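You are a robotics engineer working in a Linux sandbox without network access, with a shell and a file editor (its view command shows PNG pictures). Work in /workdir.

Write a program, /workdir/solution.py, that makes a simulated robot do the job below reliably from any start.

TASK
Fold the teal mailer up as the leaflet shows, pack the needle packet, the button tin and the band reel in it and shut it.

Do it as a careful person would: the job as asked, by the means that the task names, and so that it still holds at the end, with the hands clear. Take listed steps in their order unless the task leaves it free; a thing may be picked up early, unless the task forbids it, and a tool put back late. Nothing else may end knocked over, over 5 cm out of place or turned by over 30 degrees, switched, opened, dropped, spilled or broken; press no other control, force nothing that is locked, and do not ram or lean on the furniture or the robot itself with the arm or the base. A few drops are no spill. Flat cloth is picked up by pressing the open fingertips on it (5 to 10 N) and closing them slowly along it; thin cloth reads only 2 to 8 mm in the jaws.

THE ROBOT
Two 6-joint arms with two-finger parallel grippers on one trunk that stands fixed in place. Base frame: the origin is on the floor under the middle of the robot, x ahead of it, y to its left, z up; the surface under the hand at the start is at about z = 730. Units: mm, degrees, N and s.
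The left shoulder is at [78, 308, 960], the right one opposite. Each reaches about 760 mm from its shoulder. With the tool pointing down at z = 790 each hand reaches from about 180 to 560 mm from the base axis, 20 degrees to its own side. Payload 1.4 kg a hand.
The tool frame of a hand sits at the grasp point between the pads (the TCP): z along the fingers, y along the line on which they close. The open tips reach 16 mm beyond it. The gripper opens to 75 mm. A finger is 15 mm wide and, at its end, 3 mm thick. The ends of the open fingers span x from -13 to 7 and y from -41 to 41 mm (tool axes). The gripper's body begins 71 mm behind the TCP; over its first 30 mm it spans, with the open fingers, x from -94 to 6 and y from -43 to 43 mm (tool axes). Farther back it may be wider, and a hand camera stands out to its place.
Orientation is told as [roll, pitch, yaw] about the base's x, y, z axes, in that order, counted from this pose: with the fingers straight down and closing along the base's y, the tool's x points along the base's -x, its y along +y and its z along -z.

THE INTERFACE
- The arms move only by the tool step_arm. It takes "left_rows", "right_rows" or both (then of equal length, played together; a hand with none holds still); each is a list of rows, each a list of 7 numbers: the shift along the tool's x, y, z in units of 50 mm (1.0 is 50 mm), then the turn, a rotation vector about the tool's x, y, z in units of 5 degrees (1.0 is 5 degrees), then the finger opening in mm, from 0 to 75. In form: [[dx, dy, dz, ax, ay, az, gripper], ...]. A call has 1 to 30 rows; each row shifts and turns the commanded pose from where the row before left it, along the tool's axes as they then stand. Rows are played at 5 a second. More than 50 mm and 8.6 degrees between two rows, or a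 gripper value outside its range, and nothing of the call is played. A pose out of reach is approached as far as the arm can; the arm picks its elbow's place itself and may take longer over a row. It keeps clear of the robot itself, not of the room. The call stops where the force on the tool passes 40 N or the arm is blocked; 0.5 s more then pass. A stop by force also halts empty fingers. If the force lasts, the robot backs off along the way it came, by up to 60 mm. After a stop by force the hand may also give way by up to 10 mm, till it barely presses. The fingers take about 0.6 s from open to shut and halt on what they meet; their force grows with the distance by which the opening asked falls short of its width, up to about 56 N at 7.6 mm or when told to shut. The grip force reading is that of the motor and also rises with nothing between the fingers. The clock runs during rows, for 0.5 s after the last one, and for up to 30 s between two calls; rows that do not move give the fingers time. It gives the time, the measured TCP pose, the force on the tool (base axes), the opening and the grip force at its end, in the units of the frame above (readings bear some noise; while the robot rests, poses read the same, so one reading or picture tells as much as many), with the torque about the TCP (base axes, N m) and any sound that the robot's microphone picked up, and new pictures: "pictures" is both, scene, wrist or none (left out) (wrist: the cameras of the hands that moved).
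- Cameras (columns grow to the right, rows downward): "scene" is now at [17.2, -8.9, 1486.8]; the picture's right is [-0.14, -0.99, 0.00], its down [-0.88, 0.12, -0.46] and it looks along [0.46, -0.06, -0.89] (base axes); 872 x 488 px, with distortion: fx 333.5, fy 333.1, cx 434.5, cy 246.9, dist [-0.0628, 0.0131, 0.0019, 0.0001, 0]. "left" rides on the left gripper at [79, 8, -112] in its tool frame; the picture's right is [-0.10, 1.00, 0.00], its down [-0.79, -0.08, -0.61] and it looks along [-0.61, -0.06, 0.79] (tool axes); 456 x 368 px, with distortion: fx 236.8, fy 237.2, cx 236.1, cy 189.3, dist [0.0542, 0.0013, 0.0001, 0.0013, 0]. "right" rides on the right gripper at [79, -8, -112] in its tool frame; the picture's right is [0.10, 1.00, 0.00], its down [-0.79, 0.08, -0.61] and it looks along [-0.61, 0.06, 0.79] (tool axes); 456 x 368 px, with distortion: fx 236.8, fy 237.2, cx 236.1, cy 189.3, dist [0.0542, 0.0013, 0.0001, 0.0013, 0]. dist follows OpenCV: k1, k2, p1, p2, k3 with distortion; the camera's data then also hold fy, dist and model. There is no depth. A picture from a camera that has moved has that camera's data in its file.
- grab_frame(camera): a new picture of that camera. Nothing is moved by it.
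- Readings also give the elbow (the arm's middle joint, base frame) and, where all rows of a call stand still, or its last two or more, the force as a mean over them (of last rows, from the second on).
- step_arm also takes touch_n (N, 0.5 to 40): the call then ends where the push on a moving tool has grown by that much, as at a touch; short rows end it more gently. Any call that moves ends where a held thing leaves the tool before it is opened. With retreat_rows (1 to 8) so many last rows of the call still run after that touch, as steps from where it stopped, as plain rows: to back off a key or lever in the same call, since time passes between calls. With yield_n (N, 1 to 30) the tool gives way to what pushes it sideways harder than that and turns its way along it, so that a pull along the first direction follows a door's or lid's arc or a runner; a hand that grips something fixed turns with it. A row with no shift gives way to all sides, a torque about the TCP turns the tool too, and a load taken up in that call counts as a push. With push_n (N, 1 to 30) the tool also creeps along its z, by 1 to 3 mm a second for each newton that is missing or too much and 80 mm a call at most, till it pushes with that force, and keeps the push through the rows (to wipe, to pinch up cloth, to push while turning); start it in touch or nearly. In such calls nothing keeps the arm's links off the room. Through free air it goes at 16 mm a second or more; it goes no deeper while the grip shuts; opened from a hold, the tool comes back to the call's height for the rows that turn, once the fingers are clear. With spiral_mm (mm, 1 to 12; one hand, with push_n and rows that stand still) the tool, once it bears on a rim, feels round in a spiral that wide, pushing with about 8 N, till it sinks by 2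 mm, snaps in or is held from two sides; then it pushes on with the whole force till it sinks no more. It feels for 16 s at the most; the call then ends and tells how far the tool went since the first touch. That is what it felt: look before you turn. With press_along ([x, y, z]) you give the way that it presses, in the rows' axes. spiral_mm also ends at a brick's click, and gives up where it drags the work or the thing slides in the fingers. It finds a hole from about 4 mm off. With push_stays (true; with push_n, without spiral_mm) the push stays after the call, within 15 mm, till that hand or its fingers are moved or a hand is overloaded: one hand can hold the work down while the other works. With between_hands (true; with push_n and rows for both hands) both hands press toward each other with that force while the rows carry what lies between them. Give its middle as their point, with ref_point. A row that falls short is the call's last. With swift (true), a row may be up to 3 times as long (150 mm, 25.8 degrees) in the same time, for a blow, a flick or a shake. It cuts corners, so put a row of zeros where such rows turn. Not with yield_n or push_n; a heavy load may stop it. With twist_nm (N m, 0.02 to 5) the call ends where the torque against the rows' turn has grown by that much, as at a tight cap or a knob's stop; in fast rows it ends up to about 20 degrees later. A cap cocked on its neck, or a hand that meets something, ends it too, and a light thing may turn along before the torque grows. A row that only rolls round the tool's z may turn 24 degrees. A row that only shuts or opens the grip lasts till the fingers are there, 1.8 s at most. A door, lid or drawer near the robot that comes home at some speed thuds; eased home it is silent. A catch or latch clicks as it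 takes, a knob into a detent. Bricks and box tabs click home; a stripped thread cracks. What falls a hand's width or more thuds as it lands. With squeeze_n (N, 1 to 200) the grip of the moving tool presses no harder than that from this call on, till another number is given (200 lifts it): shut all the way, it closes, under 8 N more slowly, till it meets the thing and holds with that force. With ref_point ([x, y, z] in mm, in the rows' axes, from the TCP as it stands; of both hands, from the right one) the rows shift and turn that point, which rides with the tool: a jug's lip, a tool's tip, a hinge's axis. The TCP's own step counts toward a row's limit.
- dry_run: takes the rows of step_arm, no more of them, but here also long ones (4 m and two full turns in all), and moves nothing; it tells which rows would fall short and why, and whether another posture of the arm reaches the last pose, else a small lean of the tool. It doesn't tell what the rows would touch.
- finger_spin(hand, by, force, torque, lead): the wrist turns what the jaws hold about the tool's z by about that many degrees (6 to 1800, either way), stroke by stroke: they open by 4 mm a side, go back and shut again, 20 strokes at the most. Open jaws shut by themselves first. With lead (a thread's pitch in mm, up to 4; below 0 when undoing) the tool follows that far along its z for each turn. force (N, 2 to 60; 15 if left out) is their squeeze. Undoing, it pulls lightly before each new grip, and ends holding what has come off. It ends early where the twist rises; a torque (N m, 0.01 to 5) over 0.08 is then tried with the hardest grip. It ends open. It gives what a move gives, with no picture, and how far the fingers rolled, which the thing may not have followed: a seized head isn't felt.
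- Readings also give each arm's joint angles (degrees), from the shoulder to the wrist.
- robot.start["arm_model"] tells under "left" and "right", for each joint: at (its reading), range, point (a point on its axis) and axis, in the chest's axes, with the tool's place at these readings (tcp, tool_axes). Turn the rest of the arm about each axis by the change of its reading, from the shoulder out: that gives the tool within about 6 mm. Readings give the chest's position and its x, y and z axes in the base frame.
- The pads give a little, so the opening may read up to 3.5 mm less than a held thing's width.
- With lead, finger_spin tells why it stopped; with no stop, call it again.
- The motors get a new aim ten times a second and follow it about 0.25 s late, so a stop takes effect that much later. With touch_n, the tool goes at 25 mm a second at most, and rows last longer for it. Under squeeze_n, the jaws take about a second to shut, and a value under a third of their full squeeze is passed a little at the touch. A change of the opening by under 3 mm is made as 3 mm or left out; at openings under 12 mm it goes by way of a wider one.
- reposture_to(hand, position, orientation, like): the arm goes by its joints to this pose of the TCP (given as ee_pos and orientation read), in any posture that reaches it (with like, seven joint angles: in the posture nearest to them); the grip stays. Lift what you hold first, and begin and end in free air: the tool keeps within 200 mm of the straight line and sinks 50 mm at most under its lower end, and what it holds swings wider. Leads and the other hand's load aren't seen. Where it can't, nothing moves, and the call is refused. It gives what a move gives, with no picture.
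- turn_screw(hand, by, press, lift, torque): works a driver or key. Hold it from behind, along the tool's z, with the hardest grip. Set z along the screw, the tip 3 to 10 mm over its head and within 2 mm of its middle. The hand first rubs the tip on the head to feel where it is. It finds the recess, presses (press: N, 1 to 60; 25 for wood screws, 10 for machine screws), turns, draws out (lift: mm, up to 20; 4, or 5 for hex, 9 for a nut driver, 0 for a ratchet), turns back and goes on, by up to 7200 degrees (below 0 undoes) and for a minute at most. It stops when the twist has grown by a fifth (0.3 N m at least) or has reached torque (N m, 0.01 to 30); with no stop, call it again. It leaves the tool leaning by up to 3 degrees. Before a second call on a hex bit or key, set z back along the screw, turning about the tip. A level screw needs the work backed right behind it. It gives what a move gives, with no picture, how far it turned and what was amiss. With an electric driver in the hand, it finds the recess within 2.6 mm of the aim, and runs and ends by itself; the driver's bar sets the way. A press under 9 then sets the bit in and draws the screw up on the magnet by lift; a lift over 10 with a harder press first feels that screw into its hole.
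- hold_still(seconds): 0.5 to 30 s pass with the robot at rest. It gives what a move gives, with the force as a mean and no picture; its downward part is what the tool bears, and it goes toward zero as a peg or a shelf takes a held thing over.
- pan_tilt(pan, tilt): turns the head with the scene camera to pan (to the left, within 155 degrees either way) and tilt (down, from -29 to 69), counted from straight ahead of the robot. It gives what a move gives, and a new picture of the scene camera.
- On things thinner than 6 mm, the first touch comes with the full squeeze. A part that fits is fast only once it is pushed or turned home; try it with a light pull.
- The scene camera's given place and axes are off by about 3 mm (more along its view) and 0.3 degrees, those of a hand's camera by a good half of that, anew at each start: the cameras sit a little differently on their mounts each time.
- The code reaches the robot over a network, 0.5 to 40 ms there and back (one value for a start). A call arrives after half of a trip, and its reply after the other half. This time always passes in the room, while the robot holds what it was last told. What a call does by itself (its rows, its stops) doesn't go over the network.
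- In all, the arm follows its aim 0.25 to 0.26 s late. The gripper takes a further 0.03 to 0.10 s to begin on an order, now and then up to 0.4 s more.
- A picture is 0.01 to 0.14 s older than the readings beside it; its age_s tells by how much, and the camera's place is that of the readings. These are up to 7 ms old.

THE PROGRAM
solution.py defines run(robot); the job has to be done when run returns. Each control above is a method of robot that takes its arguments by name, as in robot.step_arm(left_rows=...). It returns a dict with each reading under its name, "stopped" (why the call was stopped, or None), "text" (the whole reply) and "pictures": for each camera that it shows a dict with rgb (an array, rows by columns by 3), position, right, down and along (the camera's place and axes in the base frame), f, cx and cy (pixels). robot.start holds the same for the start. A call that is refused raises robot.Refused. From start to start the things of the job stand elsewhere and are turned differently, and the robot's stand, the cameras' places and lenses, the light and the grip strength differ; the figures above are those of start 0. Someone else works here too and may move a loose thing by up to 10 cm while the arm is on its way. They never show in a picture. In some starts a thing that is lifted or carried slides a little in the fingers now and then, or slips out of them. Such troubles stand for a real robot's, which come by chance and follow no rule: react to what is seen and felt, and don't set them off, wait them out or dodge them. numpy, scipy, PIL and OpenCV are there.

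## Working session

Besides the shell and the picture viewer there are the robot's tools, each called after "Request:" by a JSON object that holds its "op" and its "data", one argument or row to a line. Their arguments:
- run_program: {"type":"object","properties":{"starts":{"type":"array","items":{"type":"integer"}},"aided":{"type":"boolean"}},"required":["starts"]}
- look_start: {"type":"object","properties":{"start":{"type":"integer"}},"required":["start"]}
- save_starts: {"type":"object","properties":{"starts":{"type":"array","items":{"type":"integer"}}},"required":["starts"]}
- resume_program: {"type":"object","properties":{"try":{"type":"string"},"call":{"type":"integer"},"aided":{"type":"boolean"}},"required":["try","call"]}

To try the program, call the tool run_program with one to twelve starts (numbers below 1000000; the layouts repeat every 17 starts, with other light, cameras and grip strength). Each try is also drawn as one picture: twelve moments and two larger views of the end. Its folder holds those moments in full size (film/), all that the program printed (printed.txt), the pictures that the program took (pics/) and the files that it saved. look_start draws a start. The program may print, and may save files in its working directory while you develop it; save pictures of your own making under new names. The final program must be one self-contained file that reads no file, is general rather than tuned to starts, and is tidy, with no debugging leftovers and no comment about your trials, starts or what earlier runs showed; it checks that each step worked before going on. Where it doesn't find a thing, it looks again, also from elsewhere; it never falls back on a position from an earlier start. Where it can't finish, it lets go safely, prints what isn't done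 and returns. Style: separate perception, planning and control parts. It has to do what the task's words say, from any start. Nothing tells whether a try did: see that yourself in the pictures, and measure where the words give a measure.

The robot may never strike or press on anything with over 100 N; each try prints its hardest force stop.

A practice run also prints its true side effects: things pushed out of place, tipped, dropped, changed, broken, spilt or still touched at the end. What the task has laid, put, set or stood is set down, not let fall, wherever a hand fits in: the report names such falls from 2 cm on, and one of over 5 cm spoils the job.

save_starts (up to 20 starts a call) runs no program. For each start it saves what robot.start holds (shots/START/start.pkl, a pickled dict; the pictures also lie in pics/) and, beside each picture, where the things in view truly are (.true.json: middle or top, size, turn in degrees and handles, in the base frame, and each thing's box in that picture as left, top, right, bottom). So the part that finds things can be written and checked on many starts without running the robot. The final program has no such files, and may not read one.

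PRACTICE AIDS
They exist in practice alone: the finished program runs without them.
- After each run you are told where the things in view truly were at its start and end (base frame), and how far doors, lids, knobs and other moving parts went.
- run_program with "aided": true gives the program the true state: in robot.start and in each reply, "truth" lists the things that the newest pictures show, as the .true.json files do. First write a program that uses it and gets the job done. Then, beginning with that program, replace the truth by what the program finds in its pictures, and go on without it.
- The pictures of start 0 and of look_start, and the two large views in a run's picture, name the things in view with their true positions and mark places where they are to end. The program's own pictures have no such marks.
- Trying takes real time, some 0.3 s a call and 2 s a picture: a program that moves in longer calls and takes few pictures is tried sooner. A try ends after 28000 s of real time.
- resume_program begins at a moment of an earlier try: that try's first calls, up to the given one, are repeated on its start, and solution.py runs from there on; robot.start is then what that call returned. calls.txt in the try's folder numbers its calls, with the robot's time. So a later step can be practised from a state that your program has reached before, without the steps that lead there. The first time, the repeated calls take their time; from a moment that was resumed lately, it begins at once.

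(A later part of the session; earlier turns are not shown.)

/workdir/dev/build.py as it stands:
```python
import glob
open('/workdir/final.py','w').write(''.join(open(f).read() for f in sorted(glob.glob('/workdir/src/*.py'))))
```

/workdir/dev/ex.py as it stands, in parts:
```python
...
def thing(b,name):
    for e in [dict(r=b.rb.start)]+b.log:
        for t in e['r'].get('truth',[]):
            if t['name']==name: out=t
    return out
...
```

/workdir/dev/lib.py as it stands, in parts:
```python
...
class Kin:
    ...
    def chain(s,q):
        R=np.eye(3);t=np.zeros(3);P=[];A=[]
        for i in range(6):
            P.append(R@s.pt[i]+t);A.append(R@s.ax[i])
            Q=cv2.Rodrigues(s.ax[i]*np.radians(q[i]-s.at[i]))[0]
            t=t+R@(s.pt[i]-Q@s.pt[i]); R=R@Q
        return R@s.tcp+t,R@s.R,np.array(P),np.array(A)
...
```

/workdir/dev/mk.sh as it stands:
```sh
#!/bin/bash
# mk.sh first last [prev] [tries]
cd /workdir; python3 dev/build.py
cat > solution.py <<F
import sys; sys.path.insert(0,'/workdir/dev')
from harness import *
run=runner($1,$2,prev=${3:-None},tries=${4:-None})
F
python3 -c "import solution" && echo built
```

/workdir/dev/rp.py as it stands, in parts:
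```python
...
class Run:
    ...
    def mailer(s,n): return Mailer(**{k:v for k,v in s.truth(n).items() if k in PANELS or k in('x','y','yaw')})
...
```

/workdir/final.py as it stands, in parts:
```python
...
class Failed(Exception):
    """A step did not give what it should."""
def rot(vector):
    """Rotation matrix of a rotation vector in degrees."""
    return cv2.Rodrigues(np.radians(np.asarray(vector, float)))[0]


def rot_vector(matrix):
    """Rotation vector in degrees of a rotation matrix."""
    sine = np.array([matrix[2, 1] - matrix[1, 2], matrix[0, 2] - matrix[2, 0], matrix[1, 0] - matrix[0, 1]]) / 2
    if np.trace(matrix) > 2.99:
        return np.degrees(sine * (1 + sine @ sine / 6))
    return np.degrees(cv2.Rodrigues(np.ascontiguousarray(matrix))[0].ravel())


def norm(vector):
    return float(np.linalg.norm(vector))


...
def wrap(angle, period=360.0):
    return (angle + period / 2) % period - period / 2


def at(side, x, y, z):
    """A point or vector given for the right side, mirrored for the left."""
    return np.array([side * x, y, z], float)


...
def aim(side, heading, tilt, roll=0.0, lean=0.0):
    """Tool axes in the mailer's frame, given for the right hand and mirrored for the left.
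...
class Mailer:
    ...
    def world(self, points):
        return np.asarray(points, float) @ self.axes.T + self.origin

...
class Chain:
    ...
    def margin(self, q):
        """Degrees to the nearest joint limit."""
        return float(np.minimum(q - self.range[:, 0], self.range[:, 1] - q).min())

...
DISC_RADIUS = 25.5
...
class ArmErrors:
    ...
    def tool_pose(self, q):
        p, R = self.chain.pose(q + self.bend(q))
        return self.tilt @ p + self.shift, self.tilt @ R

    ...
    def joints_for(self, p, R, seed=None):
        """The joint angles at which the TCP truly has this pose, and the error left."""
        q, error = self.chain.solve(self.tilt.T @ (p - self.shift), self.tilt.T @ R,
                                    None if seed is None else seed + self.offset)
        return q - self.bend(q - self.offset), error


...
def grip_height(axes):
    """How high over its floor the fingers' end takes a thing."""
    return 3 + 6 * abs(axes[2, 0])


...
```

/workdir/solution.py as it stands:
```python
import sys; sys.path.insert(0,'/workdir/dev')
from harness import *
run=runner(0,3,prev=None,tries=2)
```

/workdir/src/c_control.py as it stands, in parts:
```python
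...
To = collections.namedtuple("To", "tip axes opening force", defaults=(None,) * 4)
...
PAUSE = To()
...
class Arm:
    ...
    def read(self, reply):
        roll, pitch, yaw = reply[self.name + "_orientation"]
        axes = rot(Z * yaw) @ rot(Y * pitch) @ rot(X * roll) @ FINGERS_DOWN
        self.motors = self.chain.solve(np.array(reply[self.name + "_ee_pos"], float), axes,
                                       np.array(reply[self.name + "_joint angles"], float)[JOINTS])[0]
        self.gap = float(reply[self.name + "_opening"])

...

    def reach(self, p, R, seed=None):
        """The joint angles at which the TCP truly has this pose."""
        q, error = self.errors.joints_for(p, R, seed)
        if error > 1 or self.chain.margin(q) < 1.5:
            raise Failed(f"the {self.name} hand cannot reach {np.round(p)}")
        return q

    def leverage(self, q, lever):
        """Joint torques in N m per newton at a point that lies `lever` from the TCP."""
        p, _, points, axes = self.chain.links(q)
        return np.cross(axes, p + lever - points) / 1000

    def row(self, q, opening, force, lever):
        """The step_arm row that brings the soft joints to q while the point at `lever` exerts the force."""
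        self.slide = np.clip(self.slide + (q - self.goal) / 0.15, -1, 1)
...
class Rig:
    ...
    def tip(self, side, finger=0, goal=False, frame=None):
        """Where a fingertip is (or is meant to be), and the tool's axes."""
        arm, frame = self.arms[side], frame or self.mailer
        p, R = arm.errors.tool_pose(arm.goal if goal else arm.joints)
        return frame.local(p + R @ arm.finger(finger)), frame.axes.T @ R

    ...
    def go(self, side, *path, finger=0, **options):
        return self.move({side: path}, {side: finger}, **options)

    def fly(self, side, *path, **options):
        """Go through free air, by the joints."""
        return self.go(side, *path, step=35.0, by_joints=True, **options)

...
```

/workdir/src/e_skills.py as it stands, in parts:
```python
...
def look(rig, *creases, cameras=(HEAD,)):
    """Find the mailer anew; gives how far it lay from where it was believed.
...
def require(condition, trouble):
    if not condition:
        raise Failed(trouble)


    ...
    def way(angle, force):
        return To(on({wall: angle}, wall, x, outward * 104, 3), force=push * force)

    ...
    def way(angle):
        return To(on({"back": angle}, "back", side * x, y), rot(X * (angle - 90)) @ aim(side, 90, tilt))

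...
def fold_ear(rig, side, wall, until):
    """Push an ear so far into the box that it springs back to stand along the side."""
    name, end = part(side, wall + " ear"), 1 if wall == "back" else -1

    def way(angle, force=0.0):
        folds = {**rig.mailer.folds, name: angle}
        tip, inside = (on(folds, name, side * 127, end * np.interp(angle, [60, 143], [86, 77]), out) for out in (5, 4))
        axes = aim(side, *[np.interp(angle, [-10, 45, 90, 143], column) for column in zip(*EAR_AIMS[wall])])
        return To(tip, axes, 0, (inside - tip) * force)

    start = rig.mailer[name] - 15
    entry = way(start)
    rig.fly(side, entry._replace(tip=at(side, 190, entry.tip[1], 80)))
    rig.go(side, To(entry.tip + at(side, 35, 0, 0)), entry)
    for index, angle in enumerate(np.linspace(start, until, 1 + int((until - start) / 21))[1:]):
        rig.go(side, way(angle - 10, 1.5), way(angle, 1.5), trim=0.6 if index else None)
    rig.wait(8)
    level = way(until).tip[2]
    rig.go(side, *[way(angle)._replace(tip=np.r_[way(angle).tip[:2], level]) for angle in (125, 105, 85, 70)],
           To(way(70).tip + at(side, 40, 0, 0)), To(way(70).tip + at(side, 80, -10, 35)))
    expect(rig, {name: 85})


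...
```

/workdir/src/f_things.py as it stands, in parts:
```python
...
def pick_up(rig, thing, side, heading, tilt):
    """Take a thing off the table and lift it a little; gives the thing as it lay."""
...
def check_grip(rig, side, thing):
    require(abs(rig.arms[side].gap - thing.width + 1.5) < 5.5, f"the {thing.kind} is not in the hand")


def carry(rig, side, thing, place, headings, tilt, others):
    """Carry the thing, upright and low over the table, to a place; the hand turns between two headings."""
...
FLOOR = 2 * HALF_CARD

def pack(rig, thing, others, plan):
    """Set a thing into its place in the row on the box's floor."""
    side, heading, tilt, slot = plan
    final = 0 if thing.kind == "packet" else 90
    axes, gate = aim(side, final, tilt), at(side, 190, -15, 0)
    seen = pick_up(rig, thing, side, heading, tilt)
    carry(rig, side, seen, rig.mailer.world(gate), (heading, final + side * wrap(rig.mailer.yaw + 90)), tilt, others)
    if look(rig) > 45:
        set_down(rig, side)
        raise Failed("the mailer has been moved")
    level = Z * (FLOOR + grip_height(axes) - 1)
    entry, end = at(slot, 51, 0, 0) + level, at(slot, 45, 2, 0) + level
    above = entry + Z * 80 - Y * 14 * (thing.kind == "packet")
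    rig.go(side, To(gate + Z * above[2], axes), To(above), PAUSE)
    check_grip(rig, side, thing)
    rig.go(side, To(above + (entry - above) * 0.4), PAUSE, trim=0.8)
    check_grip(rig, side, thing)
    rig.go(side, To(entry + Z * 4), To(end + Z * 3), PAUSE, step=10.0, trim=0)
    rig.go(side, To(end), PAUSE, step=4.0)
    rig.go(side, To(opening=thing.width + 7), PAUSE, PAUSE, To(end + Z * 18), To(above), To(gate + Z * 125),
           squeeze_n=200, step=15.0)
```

```bash
cd /workdir; cat src/b_zcal.py; cat dev/rp.py dev/sheet.py dev/show.py
```

```text
class ArmErrors:
    """How an arm truly stands at given joint angles.

    The values are six joint offsets, a shift and a tilt of the whole arm, and a shift and a turn
    of its camera's seat.  The shift counts from the TCP's place in the usual posture.
    """

    MEAN = np.array([0, 0, 0.2, -0.5, -0.6, 0, 0, 0, 0, 0, -1, 0, 0, 0, 0, 0, -0.15, 0])
    SPREAD = np.array([0.8, 0.4, 0.4, 2.5, 2, 2.2, 3.5, 3, 2, 0.3, 0.35, 0.2, 2, 1.5, 1.5, 0.2, 0.2, 0.15])
    SAG = np.array([0, 0.06, 0.07, 0.38, 1.0, 0])
    USUAL = np.array([0.0, 25, 80, 72, 90, 0])

    def __init__(self, chain, values=MEAN):
        self.chain, self.offset, self.seat = chain, values[:6], values[12:]
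        self.tilt, self.shift = rot(values[9:12]), np.zeros(3)
        self.shift = chain.pose(self.USUAL)[0] + values[6:9] - self.tool_pose(self.USUAL)[0]

    def bend(self, q):
        return self.offset + self.SAG * self.chain.gravity(q)

    def tool_pose(self, q):
        p, R = self.chain.pose(q + self.bend(q))
        return self.tilt @ p + self.shift, self.tilt @ R

    def spheres(self, q, opening):
        centres, radii = self.chain.spheres(q + self.bend(q), opening)
        return centres @ self.tilt.T + self.shift, radii

    def joints_for(self, p, R, seed=None):
        """The joint angles at which the TCP truly has this pose, and the error left."""
        q, error = self.chain.solve(self.tilt.T @ (p - self.shift), self.tilt.T @ R,
                                    None if seed is None else seed + self.offset)
        return q - self.bend(q - self.offset), error


Shot = collections.namedtuple("Shot", "camera joints seat")
Shot.__doc__ = "How a picture was taken: `seat` is the camera's told place and axes, for a hand's in tool axes."


class Calibration:
    """The errors of both arms and of the head camera, found from pictures of the flat blank."""

    MEAN = np.r_[ArmErrors.MEAN, ArmErrors.MEAN, np.zeros(6)]
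    SPREAD = np.r_[ArmErrors.SPREAD, ArmErrors.SPREAD, 3, 3, 5, 0.3, 0.3, 0.3]
    MODEL_NOISE = np.diag([0.3, 0.3, 0.3, 0.06, 0.06, 0.06]) ** 2

    def __init__(self, chains, values=MEAN):
        self.chains, self.values = chains, values
        self.arms = {LEFT: ArmErrors(chains[LEFT], values[:18]), RIGHT: ArmErrors(chains[RIGHT], values[18:36])}

    def camera_pose(self, shot):
        if shot.camera == HEAD:
            seat = self.values[36:]
            return shot.seat[0] + shot.seat[1] @ seat[:3], shot.seat[1] @ rot(seat[3:])
        (p, R), seat = self.arms[shot.camera].tool_pose(shot.joints), self.arms[shot.camera].seat
        return p + R @ (shot.seat[0] + seat[:3]), R @ rot(seat[3:]) @ shot.seat[1]

    def refined(self, sightings, blanks):
        """The calibration and the blank's poses that fit best.

        A sighting is (number of the blank's pose, view, the blank as it appears there, information).
        """
        weights = [np.linalg.cholesky(np.linalg.inv(4 * np.linalg.inv(sighting[3]) + self.MODEL_NOISE)).T
                   for sighting in sightings]

        def unpack(x):
            moves = x[len(self.MEAN):].reshape(-1, 3)
            return (Calibration(self.chains, self.MEAN + self.SPREAD * x[:len(self.MEAN)]),
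                    [b.but(x=b["x"] + dx, y=b["y"] + dy, yaw=b.yaw + turn) for b, (dx, dy, turn) in zip(blanks, moves)])

        def misfit(x):
            calibration, poses = unpack(x)
            misses = [x[:len(self.MEAN)], x[len(self.MEAN):] / 100]
            for (number, view, apparent, _), weight in zip(sightings, weights):
                position, axes = calibration.camera_pose(view.shot)
                turn = view.axes @ axes.T
                shift = view.position + turn @ (poses[number].origin - position) - apparent.origin
                tilt = rot(-Z * apparent.yaw) @ rot_vector(turn @ poses[number].axes @ apparent.axes.T)
                miss = weight @ np.r_[shift, tilt]
                misses.append(miss / (1 + miss @ miss / 16) ** 0.25)
            return np.concatenate(misses)

        start = np.r_[(self.values - self.MEAN) / self.SPREAD, np.zeros(3 * len(blanks))]
        return unpack(least_squares(misfit, start, max_nfev=8).x)


def sight_blank(view, blank):
    """Where the flat blank appears in this view and how sharply that is known, or None."""
    spread = {"x": 30, "y": 30, "z": 30, "roll": 6, "pitch": 6, "yaw": 6}
    fits = [fit_mailer([view], guess, spread, (16, 8, 4, 2.5, 2.5, 2.5))
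            for guess in (blank, search_mailer(view, blank, range(-6, 7, 3), 60))]
    apparent, information = max(fits, key=lambda fit: agreement([view], fit[0])[1])
    count, share = agreement([view], apparent)
    return (apparent, information) if count > 80 and share > 0.7 else None
"""offline views from a run's log"""
import sys,pickle,glob; sys.path.insert(0,'/workdir/dev'); sys.path.insert(0,'/workdir')
from show import *
import harness
np.set_printoptions(precision=1,suppress=True,linewidth=200)
CAM={v:k for k,v in NAME.items()}
class Run:
    def __init__(s,name,cal=None):
        s.dir=f'/workdir/runs/{name}'; L=pickle.load(open(s.dir+'/log.pkl','rb')); s.log=L['log']; s.start=L['start']
        sn=pickle.load(open((f'/workdir/runs/{cal}' if cal else s.dir)+'/snaps.pkl','rb')); s.job=pickle.loads(sn[max(sn)][1]); s.rig=s.job.rig
        s.by={e['n']:e for e in s.log}
    def truth(s,n):
        t={}
        for e in s.log:
            if e['n']<=n: t.update(harness.truth(e['r']))
        return t
    def mailer(s,n): return Mailer(**{k:v for k,v in s.truth(n).items() if k in PANELS or k in('x','y','yaw')})
    def view(s,n,cam=None):
        e=s.by[n]; pics=e['r']['pictures']; cam=cam or next(iter(pics))
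        st=[x['r'] for x in s.log if x['n']<=n and 'left_ee_pos' in x['r']][-1:] or [s.start]
        for a in s.rig.arms.values(): a.read(st[0]); a.restart()
        class R:
            def grab_frame(_,camera): return e['r']
        s.rig.robot=R(); return s.rig.view(CAM[cam])
    def moves(s,a,b):
        for e in s.log:
            if a<=e['n']<=b:
                print(e['n'],e['where'].split()[-1] if e['where'] else '',' | '.join(f"{NAME[h][0]} {p} e{d} F{f} o{g:.0f}" for h,(p,d,f,g) in e.get('info',{}).items()),*(e['r'].get('pictures') or []))
CROP=(290,120,580,370)
if __name__=='__main__':
    r=Run(sys.argv[1]); r.moves(int(sys.argv[2]),int(sys.argv[3]))
import sys,pickle,glob,numpy as np,cv2
from PIL import Image
run=sorted(glob.glob(f'/workdir/runs/{sys.argv[1]}*'))[-1]; L=pickle.load(open(run+'/log.pkl','rb'))
sel=[int(a) for a in sys.argv[3:]]; cams=sys.argv[2]; ims=[]
for e in L['log']:
    if sel and e['n'] not in sel: continue
    for c,p in e['r'].get('pictures',{}).items():
        if c[0] not in cams: continue
        im=p['rgb']
        if c=='scene': im=cv2.resize(im[110:390,265:612],(456,368),interpolation=cv2.INTER_CUBIC)
        else: im=im[::-1,::-1]
        im=(255*(im/255)**.7).astype(np.uint8).copy(); cv2.putText(im,f"{e['n']}{c[0]}",(4,20),0,.7,(255,255,0),2); ims.append(im)
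ims=ims[-12:]
w=min(4,len(ims))
while len(ims)%w: ims.append(ims[0]*0)
Image.fromarray(np.vstack([np.hstack(ims[i:i+w]) for i in range(0,len(ims),w)])).save('/tmp/a.png')
import sys; sys.path.insert(0,'/workdir')
from final import *
from PIL import Image
def overlay(v,m,zoom=2,crop=None,label=''):
    ed=Edges(v,m,2.5); im=(255*(v.rgb/255)**.7).astype(np.uint8); im[v.clear==0]=im[v.clear==0]//2+[60,0,0]
    im=cv2.resize(im,None,fx=zoom,fy=zoom,interpolation=cv2.INTER_CUBIC)
    px=v.pixels(place_pieces(panels_in_camera(v,m),ed.flat))
    for p,e,f,s in zip(px,ed.expected,ed.found,ed.shift):
        if e: cv2.circle(im,tuple(int(round(c)) for c in (p+.5)*zoom-.5),1+(zoom>2),(255,0,0) if not f else (0,255,0) if abs(s)<1.2 else (255,255,0),-1)
    if crop: im=im[crop[1]*zoom:crop[3]*zoom,crop[0]*zoom:crop[2]*zoom].copy()
    cv2.putText(im,str(label),(4,20),0,.6,(255,255,0),2)
    return im
def sheet(ims,w=2,name='/tmp/a.png'):
    H=max(i.shape[0] for i in ims); W=max(i.shape[1] for i in ims); ims=[np.pad(i,((0,H-i.shape[0]),(0,W-i.shape[1]),(0,0))) for i in ims]
    w=min(w,len(ims))
    while len(ims)%w: ims.append(ims[0]*0)
    Image.fromarray(np.vstack([np.hstack(ims[i:i+w]) for i in range(0,len(ims),w)])).save(name)
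```

```bash
cd /workdir; python3 - <<'E'
p='src/c_control.py'; s=open(p).read()
old=s[s.index('    def reach(self'):s.index('    def leverage')]
new='''    def reach(self, p, R, seed=None):
        """The joint angles at which the TCP truly has this pose; at a joint's limit the tool may lean a little."""
        q, axes = seed, R
        for _ in range(5):
            q, error = self.errors.joints_for(p, axes, q)
            if error > 1 or norm(rot_vector(R.T @ axes)) > 10:
                break
            if self.chain.margin(q) > 1.5:
                return q
            q = q.clip(*(self.chain.range + [2.5, -2.5]).T)
            axes = self.errors.tool_pose(q)[1]
        raise Failed(f"the {self.name} hand cannot reach {np.round(p)}")

'''
s=s.replace(old,new); open(p,'w').write(s)
p='src/e_skills.py'; s=open(p).read()
s=s.replace("rig.fly(side, entry._replace(tip=at(side, 190, entry.tip[1], 80)))\n    rig.go(side, To(entry.tip + at(side, 35, 0, 0)), entry)",
"rig.fly(side, To(at(side, 190, entry.tip[1], 80), way(45).axes, 0))\n    rig.go(side, To(entry.tip + at(side, 35, 0, 0)), entry)")
open(p,'w').write(s)
p='src/f_things.py'; s=open(p).read()
old=s[s.index('def pack(rig'):]
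new='''def pack(rig, thing, others, plan):
    """Set a thing into its place in the row on the box's floor.

    With a disc the hand leans forward, away from the upright lid, and sets its front edge down first.
    """
    side, heading, tilt, slot = plan
    final, lean, y = (0, 0, 2) if thing.kind == "packet" else (90, 14, 13)
    axes, gate = aim(side, final, tilt), at(side, 190, -25, 0)
    seen = pick_up(rig, thing, side, heading, tilt)
    carry(rig, side, seen, rig.mailer.world(gate), (heading, final + side * wrap(rig.mailer.yaw + 90)), tilt, others)
    require(look(rig) < 45, "the mailer has been moved")
    level = Z * (FLOOR + grip_height(axes) + DISC_RADIUS * np.sin(np.radians(lean)) - 1)
    entry, end = at(slot, 51, y, 0) + level, at(slot, 46, y, 0) + level
    above = entry + Z * 78 - Y * 12
    rig.go(side, To(gate + Z * above[2], rot(X * lean) @ axes), To(above), PAUSE)
    check_grip(rig, side, thing)
    rig.go(side, To(above + (entry - above) * 0.4), PAUSE, trim=0.8)
    check_grip(rig, side, thing)
    rig.go(side, To(entry + Z * 4), To(end + Z * 3), PAUSE, step=10.0, trim=0)
    rig.go(side, To(end), PAUSE, step=4.0)
    rig.go(side, To(opening=thing.width + 7), PAUSE, PAUSE, To(end + Z * 18), To(above), To(gate + Z * 125),
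           squeeze_n=200, step=15.0)
'''
s=s.replace(old,new); open(p,'w').write(s)
E
python3 dev/build.py; time ALL=1 python3 dev/stub2.py 10 12 14 2; time python3 dev/stub2.py 4 99 3 4 5 9
```

```text
14 327 715; 2 317 700; 
pack:1825 carry:1788 r:right wing=8@16/19s14
pack:2038 pack:1834 r:tuck=0@4/7s14 l:tuck=0@4/7s14
pack:2038 pack:1835 r:tuck=0@0/2s14 l:tuck=0@0/2s14
pack:2038 pack:1836 r:front=0@2/20s14 r:tuck=0@0/20s14 l:front=0@2/20s14 l:tuck=0@0/20s14
3 396 823; 4 388 815; 5 408 845; 9 403 849; 
hold_lid:1515 approach:1245 r:joint=5@14/15s3
<lambda>:2007 fold_ear:1541 l:leaflet=-6@6/7s4 r:leaflet=-6@6/7s4
real	0m15.871s
user	0m15.852s
sys	0m0.065s

real	0m44.128s
user	0m43.736s
sys	0m0.132s
```

```bash
cd /workdir; dev/mk.sh 0 99 None 2
```

```text
built
```

Request:
{"op": "run_program", "data": {
  "starts": [3,5,9],
  "aided": true
}}

```text
start 3: the program ran to its end; ended at 983 s after 534 calls; force stops 0; side effects: none; picture: runs/068_start3/film.png
truly, at the start (base frame, mm): teal mailer middle [383.0, 81.0, 731.0], turned -59.0 degrees; needle packet middle [554.0, -309.0, 738.0], turned -90.0 degrees; teal mailer inside top [387.0, 83.0, 733.0], turned -59.0 degrees; button tin middle [416.0, 369.0, 738.0], turned 20.0 degrees; band reel middle [426.0, -190.0, 738.0], turned 31.0 degrees; teal mailer right front ear middle [369.0, -60.0, 731.0], turned to -0.0 degrees (shut 90.0, open 0.0); teal mailer left outer wall middle [320.0, 188.0, 731.0], turned to -0.0 degrees (shut 90.0, open 0.0); teal mailer left front ear middle [253.0, 136.0, 731.0], turned to -0.0 degrees (shut 90.0, open 0.0); teal mailer front wall middle [310.0, 37.0, 731.0], turned to 0.0 degrees (shut 90.0, open 0.0); teal mailer left wall top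 middle [302.0, 218.0, 731.0], turned to 0.0 degrees (shut 90.0, open 0.0); teal mailer right outer wall middle [447.0, -27.0, 731.0], turned to -0.0 degrees (shut 90.0, open 0.0); teal mailer right wall top middle [465.0, -57.0, 731.0], turned to 0.0 degrees (shut 90.0, open 0.0); teal mailer left inner wall middle [284.0, 248.0, 731.0], turned to 0.0 degrees (shut 90.0, open 0.0); teal mailer right inner wall middle [482.0, -86.0, 731.0], turned to 0.0 degrees (shut 90.0, open 0.0); teal mailer left back ear middle [398.0, 222.0, 731.0], turned to 0.0 degrees (shut 90.0, open 0.0); teal mailer back wall middle [457.0, 125.0, 731.0], turned to -0.0 degrees (shut 90.0, open 0.0)
truly, at the end (base frame, mm): teal mailer middle [407.0, 0.0, 731.0], turned -90.0 degrees; needle packet middle [410.0, 0.0, 741.0], turned 1.0 degrees; teal mailer inside top [411.0, 0.0, 733.0], turned -90.0 degrees; button tin middle [416.0, 369.0, 738.0], turned 20.0 degrees; band reel middle [313.0, -317.0, 738.0], turned 10.0 degrees; frame riser middle [315.0, 566.0, 737.0], turned 90.0 degrees; wing nut middle [385.0, 566.0, 739.0], turned 16.0 degrees; frame riser middle [315.0, 624.0, 737.0], turned 90.0 degrees; wing nut middle [385.0, 624.0, 739.0], turned 4.0 degrees; teal mailer right lid wing middle [462.0, -105.0, 847.0], turned to 0.1 degrees (shut 90.0, open 0.0); teal mailer left lid wing middle [461.0, 105.0, 847.0], turned to 0.2 degrees (shut 90.0, open 0.0); teal mailer right wall top middle [407.0, -90.0, 795.0], turned to 83.5 degrees (shut 90.0, open 0.0); frame riser middle [315.0, 682.0, 737.0], turned 90.0 degrees; teal mailer left wall top middle [407.0, 90.0, 795.0], turned to 85.3 degrees (shut 90.0, open 0.0); wing nut middle [385.0, 682.0, 739.0], turned -8.0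 degrees; heddle block middle [475.0, 665.0, 751.0], turned -84.0 degrees
truly, parts that move: teal mailer right front ear turns from 90 (shut) to 0 (open) degrees: -0 at the start, -30.4 to 145.5 on the way, 89.5 at the end; teal mailer left outer wall turns from 90 (shut) to 0 (open) degrees: -0 at the start, -3.8 to 90.4 on the way, 89.6 at the end; teal mailer left front ear turns from 90 (shut) to 0 (open) degrees: -0 at the start, -30.4 to 147.9 on the way, 89.5 at the end; teal mailer front wall turns from 90 (shut) to 0 (open) degrees: 0 at the start, 0 to 149.9 on the way, 90.6 at the end; teal mailer left wall top turns from 90 (shut) to 0 (open) degrees: 0 at the start, -0.8 to 98.3 on the way, 85.3 at the end; teal mailer right outer wall turns from 90 (shut) to 0 (open) degrees: -0 at the start, -0.5 to 90.4 on the way, 89.6 at the end; teal mailer right wall top turns from 90 (shut) to 0 (open) degrees: 0 at the start, -0.7 to 98.7 on the way, 83.5 at the end; teal mailer left inner wall turns from 90 (shut) to 0 (open) degrees: 0 at the start, 0 to 110.6 on the way, 94 at the end
not all of the things are to be seen; trying again
not all of the things are to be seen; giving up

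start 5: the program ran to its end; ended at 124 s after 68 calls; force stops 0; side effects: none; picture: runs/068_start5/film.png
truly, at the start (base frame, mm): teal mailer middle [407.0, 6.0, 731.0], turned -65.0 degrees; needle packet middle [602.0, -167.0, 738.0], turned 145.0 degrees; teal mailer inside top [410.0, 8.0, 733.0], turned -65.0 degrees; button tin middle [417.0, 273.0, 738.0], turned 78.0 degrees; band reel middle [289.0, -284.0, 738.0], turned -112.0 degrees; teal mailer left outer wall middle [354.0, 120.0, 731.0], turned to -0.0 degrees (shut 90.0, open 0.0); teal mailer left front ear middle [283.0, 75.0, 731.0], turned to -0.0 degrees (shut 90.0, open 0.0); teal mailer right front ear middle [378.0, -132.0, 731.0], turned to -0.0 degrees (shut 90.0, open 0.0); teal mailer left wall top middle [340.0, 152.0, 731.0], turned to 0.0 degrees (shut 90.0, open 0.0); teal mailer left inner wall middle [325.0, 183.0, 731.0], turned to 0.0 degrees (shut 90.0, open 0.0); teal mailer front wall middle [329.0, -29.0, 731.0], turned to 0.0 degrees (shut 90.0, open 0.0); teal mailer left back ear middle [435.0, 145.0, 731.0], turned to 0.0 degrees (shut 90.0, open 0.0); teal mailer right wall top middle [473.0, -139.0, 731.0], turned to 0.0 degrees (shut 90.0, open 0.0); teal mailer right outer wall middle [459.0, -107.0, 731.0], turned to -0.0 degrees (shut 90.0, open 0.0); teal mailer right inner wall middle [488.0, -170.0, 731.0], turned to 0.0 degrees (shut 90.0, open 0.0); teal mailer back wall middle [484.0, 42.0, 731.0], turned to -0.0 degrees (shut 90.0, open 0.0)
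truly, at the end (base frame, mm): teal mailer middle [407.0, 6.0, 731.0], turned -65.0 degrees; needle packet middle [602.0, -167.0, 738.0], turned 145.0 degrees; teal mailer inside top [410.0, 8.0, 733.0], turned -65.0 degrees; button tin middle [417.0, 273.0, 738.0], turned 78.0 degrees; band reel middle [289.0, -284.0, 738.0], turned -112.0 degrees; frame riser middle [315.0, 516.0, 737.0], turned 90.0 degrees; wing nut middle [385.0, 516.0, 739.0], turned 16.0 degrees; frame riser middle [315.0, 574.0, 737.0], turned 90.0 degrees; wing nut middle [385.0, 574.0, 739.0], turned 4.0 degrees; teal mailer left inner wall middle [325.0, 183.0, 731.0], turned to 0.0 degrees (shut 90.0, open 0.0); frame riser middle [315.0, 632.0, 737.0], turned 90.0 degrees; wing nut middle [385.0, 632.0, 739.0], turned -8.0 degrees; heddle block middle [475.0, 615.0, 751.0], turned -84.0 degrees; teal mailer left wall top middle [340.0, 152.0, 731.0], turned to 0.0 degrees (shut 90.0, open 0.0); teal mailer right front ear middle [378.0, -132.0, 731.0], turned to -0.0 degrees (shut 90.0, open 0.0); teal mailer right inner wall middle [488.0, -170.0, 731.0], turned to 0.0 degrees (shut 90.0, open 0.0)
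truly, parts that move: teal mailer left outer wall turns from 90 (shut) to 0 (open) degrees: -0 at the start, -0 to -0 on the way, -0 at the end; teal mailer left front ear turns from 90 (shut) to 0 (open) degrees: -0 at the start, -0 to -0 on the way, -0 at the end; teal mailer right front ear turns from 90 (shut) to 0 (open) degrees: -0 at the start, -0 to -0 on the way, -0 at the end; teal mailer left wall top turns from 90 (shut) to 0 (open) degrees: 0 at the start, 0 to 0 on the way, 0 at the end; teal mailer left inner wall turns from 90 (shut) to 0 (open) degrees: 0 at the start, 0 to 0 on the way, 0 at the end; teal mailer front wall turns from 90 (shut) to 0 (open) degrees: 0 at the start, 0 to 0 on the way, 0 at the end; teal mailer left back ear turns from 90 (shut) to 0 (open) degrees: 0 at the start, 0 to 0 on the way, 0 at the end; teal mailer right wall top turns from 90 (shut) to 0 (open) degrees: 0 at the start, 0 to 0 on the way, 0 at the end
the disc is no longer where it was; trying again
the disc is no longer where it was; giving up

start 9: the program ran to its end; ended at 1270 s after 676 calls; force stops 0; side effects: none; picture: runs/068_start9/film.png
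truly, at the start (base frame, mm): teal mailer middle [386.0, -69.0, 731.0], turned -24.0 degrees; needle packet middle [507.0, -400.0, 738.0], turned 28.0 degrees; teal mailer inside top [388.0, -65.0, 733.0], turned -24.0 degrees; button tin middle [268.0, 185.0, 738.0], turned -64.0 degrees; band reel middle [295.0, -276.0, 738.0], turned -68.0 degrees; teal mailer left outer wall middle [272.0, -18.0, 731.0], turned to -0.0 degrees (shut 90.0, open 0.0); teal mailer left wall top middle [240.0, -4.0, 731.0], turned to 0.0 degrees (shut 90.0, open 0.0); teal mailer left back ear middle [316.0, 54.0, 731.0], turned to 0.0 degrees (shut 90.0, open 0.0); teal mailer left inner wall middle [209.0, 10.0, 731.0], turned to 0.0 degrees (shut 90.0, open 0.0); teal mailer left front ear middle [248.0, -100.0, 731.0], turned to -0.0 degrees (shut 90.0, open 0.0); teal mailer left lid wing middle [358.0, 129.0, 731.0], turned to 0.0 degrees (shut 90.0, open 0.0); teal mailer back wall middle [421.0, 10.0, 731.0], turned to -0.0 degrees (shut 90.0, open 0.0); teal mailer front wall middle [352.0, -147.0, 731.0], turned to 0.0 degrees (shut 90.0, open 0.0); teal mailer lid middle [455.0, 86.0, 731.0], turned to -0.0 degrees (shut 90.0, open 0.0); teal mailer right front ear middle [456.0, -192.0, 731.0], turned to -0.0 degrees (shut 90.0, open 0.0); teal mailer right back ear middle [524.0, -38.0, 731.0], turned to 0.0 degrees (shut 90.0, open 0.0)
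truly, at the end (base frame, mm): teal mailer middle [396.0, -9.0, 731.0], turned -87.0 degrees; needle packet middle [396.0, -11.0, 741.0], turned 3.0 degrees; teal mailer inside top [400.0, -8.0, 733.0], turned -87.0 degrees; button tin middle [316.0, 316.0, 738.0], turned -2.0 degrees; band reel middle [295.0, -276.0, 738.0], turned -68.0 degrees; wing nut middle [285.0, 516.0, 739.0], turned 16.0 degrees; frame riser middle [215.0, 516.0, 737.0], turned 90.0 degrees; wing nut middle [285.0, 574.0, 739.0], turned 4.0 degrees; heddle block middle [375.0, 615.0, 751.0], turned -84.0 degrees; frame riser middle [215.0, 574.0, 737.0], turned 90.0 degrees; wound shuttle middle [460.0, 605.0, 739.0], turned -93.0 degrees; wing nut middle [285.0, 632.0, 739.0], turned -8.0 degrees; teal mailer right lid wing middle [441.0, -106.0, 847.0], turned to 42.1 degrees (shut 90.0, open 0.0); teal mailer left lid wing middle [446.0, 99.0, 847.0], turned to 0.4 degrees (shut 90.0, open 0.0); frame riser middle [215.0, 632.0, 737.0], turned 90.0 degrees; teal mailer right wall top middle [401.0, -99.0, 795.0], turned to 86.2 degrees (shut 90.0, open 0.0)
truly, parts that move: teal mailer left outer wall turns from 90 (shut) to 0 (open) degrees: -0 at the start, -2.9 to 90.4 on the way, 89.6 at the end; teal mailer left wall top turns from 90 (shut) to 0 (open) degrees: 0 at the start, -0.7 to 98.4 on the way, 84.6 at the end; teal mailer left back ear turns from 90 (shut) to 0 (open) degrees: 0 at the start, -25.5 to 141.5 on the way, 89.5 at the end; teal mailer left inner wall turns from 90 (shut) to 0 (open) degrees: 0 at the start, 0 to 110.7 on the way, 94.7 at the end; teal mailer left front ear turns from 90 (shut) to 0 (open) degrees: -0 at the start, -31.9 to 145.7 on the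 way, 89.5 at the end; teal mailer left lid wing turns from 90 (shut) to 0 (open) degrees: 0 at the start, 0 to 0.5 on the way, 0.4 at the end; teal mailer back wall turns from 90 (shut) to 0 (open) degrees: -0 at the start, -0 to 147.7 on the way, 89 at the end; teal mailer front wall turns from 90 (shut) to 0 (open) degrees: 0 at the start, 0 to 150.4 on the way, 89.2 at the end
the right side wall does not latch; trying again
not all of the things are to be seen; trying again
not all of the things are to be seen; giving up
```

```bash
cd /workdir; cat runs/068_start3/out.txt | cut -c1-170; echo; cat runs/068_start5/out.txt | cut -c1-170
```

```text
== 0 find the mailer and calibrate the arms from #0 t=0
#40 calibrate (385,81,-59) d(2,0,-0) 
== 1 put the blank in place from #40 t=83
#42 place_blank (385,81,-59) d(2,-0,-0) 
#56 place_blank (385,81,-59) d(2,0,-0) 
#58 drag (385,81,-59) d(2,0,-0) 
#62 place_blank (346,17,-61) d(2,1,0) 
#64 drag (346,17,-61) d(2,1,0) 
#68 place_blank (339,7,-61) d(2,1,0) 
#71 place_blank (339,7,-60) d(2,1,1) 
#100 calibrate (339,7,-60) d(2,1,1) 
== 2 fold the back wall up from #100 t=210
#101 back_wall (338,7,-61) d(1,1,0) B=0/-0 lbe=0/0 rbe=0/0
#104 approach (338,7,-61) d(1,1,0) 
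#108 work_under_edge (339,7,-61) d(2,1,0) 
#115 start_back_wall (338,7,-61) d(1,1,0) B=12/8
#120 start_back_wall (339,7,-61) d(2,1,0) B=16/16
#123 approach (339,7,-61) d(2,1,0) 
#129 finish_back_wall (339,7,-61) d(2,1,0) B=75/75 L=2/1
#148 finish_back_wall (338,6,-60) d(2,0,-0) B=86/86 L=1/0 lbe=-10/-10 rbe=-11/-10
== 3 fold the front wall up from #148 t=310
#149 front_wall (338,6,-60) d(2,0,-0) F=1/0 B=86/86 L=1/0 lfe=-1/0 rfe=-0/1
#152 approach (337,6,-60) d(1,0,-0) B=86/86 L=1/0
#157 raise_front_wall (438,1,-90) d(1,1,0) B=78/79
#166 raise_front_wall (436,0,-90) d(2,1,0) F=18/18 B=83/82
#176 raise_front_wall (436,0,-89) d(2,1,-0) F=43/42 B=83/82
#179 approach (436,-0,-89) d(2,1,-0) 
#200 raise_front_wall (439,-0,-89) d(2,1,0) F=87/88 B=83/82 lfe=-14/-15 rfe=-14/-15
== 4 fold the left front ear in from #200 t=404
#204 inspect (438,-0,-89) d(1,1,0) F=88/88 B=82/82 lfe=-15/-15
#206 approach (439,-0,-89) d(2,1,0) 
#211 hold_front_wall (412,-1,-90) d(3,1,-0) B=82/81
#231 inspect (412,-1,-90) d(2,0,-0) F=88/88 B=81/81 lfe=90/88
== 5 fold the right front ear in from #231 t=460
#235 inspect (412,-1,-90) d(2,0,-0) F=88/88 B=81/81 rfe=-14/-15
#237 approach (412,-1,-90) d(2,0,-0) 
#241 hold_front_wall (411,-1,-90) d(2,0,-0) B=81/81
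#261 inspect (411,-1,-90) d(2,0,-0) F=90/88 B=81/81 rfe=88/86
== 6 fold the left back ear in from #261 t=512
#265 inspect (411,-0,-90) d(2,1,-0) F=89/88 B=81/81 lbe=-10/-10
#267 approach (411,-1,-90) d(2,0,-0) B=81/81
#271 hold_lid (411,-2,-91) d(2,0,0) B=85/84
#288 inspect (410,-2,-90) d(2,1,-0) F=90/88 B=85/84 lbe=83/82
== 7 fold the right back ear in from #288 t=561
#292 inspect (409,-2,-90) d(1,1,-0) F=90/88 B=85/84 rbe=-12/-10
#294 approach (409,-2,-90) d(1,1,-0) B=85/84
#298 hold_lid (409,-2,-90) d(2,0,-0) B=86/85
#316 inspect (408,-1,-91) d(2,1,0) F=90/88 B=86/85 rbe=86/86
== 8 roll the left side wall over from #316 t=610
#320 inspect (407,-1,-91) d(1,1,0) F=90/88 B=86/85 lo=2/0 lt=-2/-1 li=-2/0
#322 approach (408,-1,-91) d(2,1,0) B=86/85
#326 hold_lid (408,-1,-91) d(2,1,0) B=89/88
#340 STOP stopped in row 11 (left hand): the held thing left the tool; the commanded pose is now the measured one <lambda>:2015 roll_flap:1614 latch_flap:1626
#340 NOTE stopped in row 11 (left hand) the held thing left the tool; the commanded pose is now the measured one
#342 NOTE heard click, click
#350 inspect (402,2,-91) d(2,1,-1) F=90/88 B=89/88 lo=89/90 lt=95/82 li=83/98
#352 approach (402,2,-90) d(2,1,-0) B=90/88 lt=95/82 li=83/98
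#356 hold_lid (401,3,-91) d(2,1,-0) B=90/89 lt=95/82 li=83/98
#361 STOP stopped in row 12 (left hand): the held thing left the tool; the commanded pose is now the measured one <lambda>:2015 roll_flap:1614 latch_flap:1626
#361 NOTE stopped in row 12 (left hand) the held thing left the tool; the commanded pose is now the measured one
#380 inspect (397,6,-91) d(2,1,0) F=90/88 B=89/89 lo=89/90 lt=91/84 li=81/96
#382 approach (398,6,-91) d(3,1,0) B=90/89 lt=91/84 li=81/96
#386 hold_lid (398,6,-91) d(3,0,-0) B=90/89 lt=91/84 li=81/96
#397 STOP stopped in row 6 (left hand): the held thing left the tool; the commanded pose is now the measured one <lambda>:2015 roll_flap:1614 latch_flap:1626
#397 NOTE stopped in row 6 (left hand) the held thing left the tool; the commanded pose is now the measured one
#410 inspect (392,8,-91) d(1,1,0) F=90/88 B=89/89 lo=89/90 lt=92/85 li=99/94
== 9 roll the right side wall over from #410 t=790
#414 inspect (392,8,-91) d(1,1,-0) F=91/88 B=89/89 ro=2/1 rt=-0/1 ri=-1/1
#416 approach (393,8,-91) d(2,1,-0) B=89/89
#420 hold_lid (393,8,-91) d(3,0,-0) B=91/89
#434 STOP stopped in row 12 (right hand): the held thing left the tool; the commanded pose is now the measured one <lambda>:2015 roll_flap:1614 latch_flap:1626
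#434 NOTE stopped in row 12 (right hand) the held thing left the tool; the commanded pose is now the measured one
#435 NOTE heard click, click
#444 inspect (386,8,-92) d(1,-0,-0) F=91/89 B=90/89 ro=90/90 rt=89/84 ri=97/96
== 10 pack the needle packet from #444 t=850
#447 take_stock (387,8,-92) d(2,-0,0) 
#449 approach (387,8,-92) d(2,-0,0) 
#454 hold_front_wall (409,1,-90) d(3,0,0) B=91/89
#467 pack (409,0,-90) d(2,0,0) 
#498 >>> not all of the things are to be seen; trying again
#529 >>> not all of the things are to be seen; giving up
Traceback (most recent call last):
  File "/workdir/dev/harness.py", line 69, in run
    snap(i); Pr(f'== {i} {name} from #{tap.n} t={tap.t:.0f}'); F.attempt(job.rig,stage,*([tries] if tries else [])); snap(i+1)
                                                               ~~~~~~~~~^^^^^^^^^^^^^^^^^^^^^^^^^^^^^^^^^^^^^^^^^^^
  File "/workdir/final.py", line 2091, in attempt
    raise Failed("no try is left")
final.Failed: no try is left


== 0 find the mailer and calibrate the arms from #0 t=0
#42 calibrate (407,5,-66) d(-0,-1,-1) 
== 1 put the blank in place from #42 t=97
#44 place_blank (409,6,-65) d(2,-0,-0) 
#50 >>> the disc is no longer where it was; trying again
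#57 place_blank (409,6,-65) d(2,-0,-0) 
#63 >>> the disc is no longer where it was; giving up
Traceback (most recent call last):
  File "/workdir/dev/harness.py", line 69, in run
    snap(i); Pr(f'== {i} {name} from #{tap.n} t={tap.t:.0f}'); F.attempt(job.rig,stage,*([tries] if tries else [])); snap(i+1)
                                                               ~~~~~~~~~^^^^^^^^^^^^^^^^^^^^^^^^^^^^^^^^^^^^^^^^^^^
  File "/workdir/final.py", line 2091, in attempt
    raise Failed("no try is left")
final.Failed: no try is left
```

```bash
cd /workdir; sed -n '/== 4/,$p' runs/068_start9/out.txt | cut -c1-170
```

```text
== 4 fold the left front ear in from #210 t=439
#214 inspect (442,-1,-88) d(-0,2,0) F=88/88 B=83/83 lfe=-16/-17
#216 approach (443,-2,-87) d(1,1,1) 
#221 hold_front_wall (409,-2,-90) d(3,1,0) B=82/82
#241 inspect (409,-0,-90) d(1,2,0) F=89/88 B=81/81 lfe=89/86
== 5 fold the right front ear in from #241 t=495
#245 inspect (409,-0,-90) d(1,2,0) F=89/88 B=81/81 rfe=-17/-16
#247 approach (409,-0,-90) d(1,2,0) 
#251 hold_front_wall (408,-1,-90) d(2,1,0) B=81/81
#271 inspect (407,-0,-90) d(-0,2,0) F=90/89 B=81/81 rfe=90/88
== 6 fold the left back ear in from #271 t=547
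#275 inspect (407,-0,-90) d(-0,2,0) F=89/89 B=81/81 lbe=-12/-11
#277 approach (407,-0,-90) d(0,2,0) B=81/81
#281 hold_lid (405,-2,-90) d(2,1,-0) B=85/84
#299 inspect (402,-2,-90) d(0,2,0) F=90/88 B=85/84 lbe=85/84
== 7 fold the right back ear in from #299 t=596
#303 inspect (402,-2,-90) d(0,2,0) F=90/88 B=85/84 rbe=-12/-11
#305 approach (403,-2,-90) d(1,2,0) B=85/84
#309 hold_lid (401,-3,-90) d(1,1,0) B=85/85
#327 inspect (399,-2,-90) d(1,1,0) F=90/88 B=85/85 rbe=91/88
== 8 roll the left side wall over from #327 t=645
#331 inspect (398,-2,-90) d(0,1,0) F=90/88 B=85/85 lo=1/0 lt=-1/-1 li=-1/0
#333 approach (399,-2,-90) d(1,1,0) B=85/85
#337 hold_lid (393,-3,-90) d(1,2,0) B=89/89
#351 STOP stopped in row 11 (left hand): the held thing left the tool; the commanded pose is now the measured one <lambda>:2015 roll_flap:1614 latch_flap:1626
#351 NOTE stopped in row 11 (left hand) the held thing left the tool; the commanded pose is now the measured one
#352 STOP stopped in row 7 (left hand): the held thing left the tool; the commanded pose is now the measured one roll_flap:1614 latch_flap:1626 after_stop:979
#352 NOTE stopped in row 7 (left hand) the held thing left the tool; the commanded pose is now the measured one
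#354 NOTE heard click, click
#362 inspect (394,-7,-90) d(0,1,0) F=89/88 B=88/88 lo=89/90 lt=73/81 li=81/98
#364 approach (397,-7,-90) d(3,1,0) B=89/88 lt=73/81 li=81/98
#368 hold_lid (395,-8,-90) d(3,1,-0) B=90/88 lt=73/81 li=81/98
#374 STOP stopped in row 7 (left hand): the held thing left the tool; the commanded pose is now the measured one <lambda>:2015 roll_flap:1614 latch_flap:1627
#374 NOTE stopped in row 7 (left hand) the held thing left the tool; the commanded pose is now the measured one
#392 inspect (390,-4,-90) d(0,1,0) F=90/88 B=88/88 lo=89/90 lt=71/85 li=80/95
#394 approach (392,-4,-90) d(2,1,0) B=88/88 lt=71/85 li=80/95
#398 hold_lid (389,-4,-90) d(2,1,-0) B=90/88 lt=71/85 li=80/95
#421 inspect (381,-5,-89) d(0,0,1) F=89/88 B=88/88 lo=88/90 lt=80/85 li=97/94
== 9 roll the right side wall over from #421 t=824
#425 inspect (381,-4,-90) d(-0,1,0) F=90/88 B=88/88 ro=0/0 rt=1/1 ri=3/1
#427 approach (381,-5,-90) d(-0,0,0) 
#432 hold_front_wall (409,-0,-90) d(3,1,0) B=89/88
#437 approach (409,0,-90) d(3,1,-0) B=88/88
#441 hold_lid (408,0,-90) d(3,0,-0) B=90/89
#455 STOP stopped in row 11 (right hand): the held thing left the tool; the commanded pose is now the measured one <lambda>:2015 roll_flap:1614 latch_flap:1626
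#455 NOTE stopped in row 11 (right hand) the held thing left the tool; the commanded pose is now the measured one
#457 NOTE heard click, click
#465 inspect (402,-2,-90) d(1,0,-0) F=91/90 B=90/89 ro=90/90 rt=75/81 ri=80/98
#467 approach (403,-1,-90) d(2,1,-0) B=90/89 ri=80/98
#471 hold_lid (403,-2,-89) d(3,1,1) B=90/89 ri=80/98
#494 inspect (399,-3,-89) d(1,0,-0) F=90/89 B=89/89 rw=0/17 ro=90/90 rt=73/87 ri=80/92
#496 approach (401,-2,-89) d(3,1,0) B=89/89 rw=0/17 rt=73/87 ri=80/92
#500 hold_lid (401,-3,-88) d(3,1,1) B=90/89 rw=0/17 rt=73/87 ri=80/92
#523 inspect (399,-4,-88) d(0,0,0) F=91/89 B=89/89 rw=0/40 ro=90/90 rt=73/86 ri=80/93
#523 >>> the right side wall does not latch; trying again
#532 inspect (399,-4,-88) d(0,0,0) F=90/89 B=89/89 rw=0/40 ro=90/90 rt=73/86 ri=81/93
#534 approach (402,-3,-88) d(3,1,0) B=90/89 rw=0/40 rt=73/86 ri=81/93
#538 hold_lid (402,-4,-87) d(3,1,-0) B=90/89 rw=0/40 rt=73/86 ri=81/93
#546 STOP stopped in row 6 (right hand): the held thing left the tool; the commanded pose is now the measured one <lambda>:2015 roll_flap:1614 latch_flap:1626
#546 NOTE stopped in row 6 (right hand) the held thing left the tool; the commanded pose is now the measured one
#547 STOP stopped in row 7 (right hand): the held thing left the tool; the commanded pose is now the measured one roll_flap:1614 latch_flap:1626 after_stop:979
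#547 NOTE stopped in row 7 (right hand) the held thing left the tool; the commanded pose is now the measured one
#552 STOP stopped in row 7 (right hand): the held thing left the tool; the commanded pose is now the measured one <lambda>:2015 roll_flap:1614 latch_flap:1627
#552 NOTE stopped in row 7 (right hand) the held thing left the tool; the commanded pose is now the measured one
#564 inspect (397,-9,-87) d(-0,0,-0) F=91/89 B=90/89 rw=0/42 ro=91/90 rt=70/86 ri=79/93
#566 approach (399,-9,-87) d(2,0,0) B=91/89 rw=0/42 rt=70/86 ri=79/93
#570 hold_lid (396,-9,-87) d(4,1,0) B=90/89 rw=0/42 rt=70/86 ri=79/93
#575 STOP stopped in row 12 (right hand): the held thing left the tool; the commanded pose is now the measured one <lambda>:2015 roll_flap:1614 latch_flap:1626
#575 NOTE stopped in row 12 (right hand) the held thing left the tool; the commanded pose is now the measured one
#576 STOP stopped in row 7 (right hand): the held thing left the tool; the commanded pose is now the measured one roll_flap:1614 latch_flap:1626 after_stop:979
#576 NOTE stopped in row 7 (right hand) the held thing left the tool; the commanded pose is now the measured one
#583 STOP stopped in row 6 (right hand): the held thing left the tool; the commanded pose is now the measured one <lambda>:2015 roll_flap:1614 latch_flap:1626
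#583 NOTE stopped in row 6 (right hand) the held thing left the tool; the commanded pose is now the measured one
#587 STOP stopped in row 6 (right hand): the held thing left the tool; the commanded pose is now the measured one <lambda>:2015 roll_flap:1614 latch_flap:1626
#587 NOTE stopped in row 6 (right hand) the held thing left the tool; the commanded pose is now the measured one
#597 inspect (396,-10,-87) d(0,0,-0) F=90/89 B=90/89 rw=0/42 ro=91/90 rt=86/86 ri=98/93
== 10 pack the needle packet from #597 t=1164
#600 take_stock (398,-9,-87) d(2,1,0) rw=0/42
#609 pack (398,-9,-87) d(2,1,0) rw=0/42
#640 >>> not all of the things are to be seen; trying again
#671 >>> not all of the things are to be seen; giving up
Traceback (most recent call last):
  File "/workdir/dev/harness.py", line 69, in run
    snap(i); Pr(f'== {i} {name} from #{tap.n} t={tap.t:.0f}'); F.attempt(job.rig,stage,*([tries] if tries else [])); snap(i+1)
                                                               ~~~~~~~~~^^^^^^^^^^^^^^^^^^^^^^^^^^^^^^^^^^^^^^^^^^^
  File "/workdir/final.py", line 2091, in attempt
    raise Failed("no try is left")
final.Failed: no try is left
```

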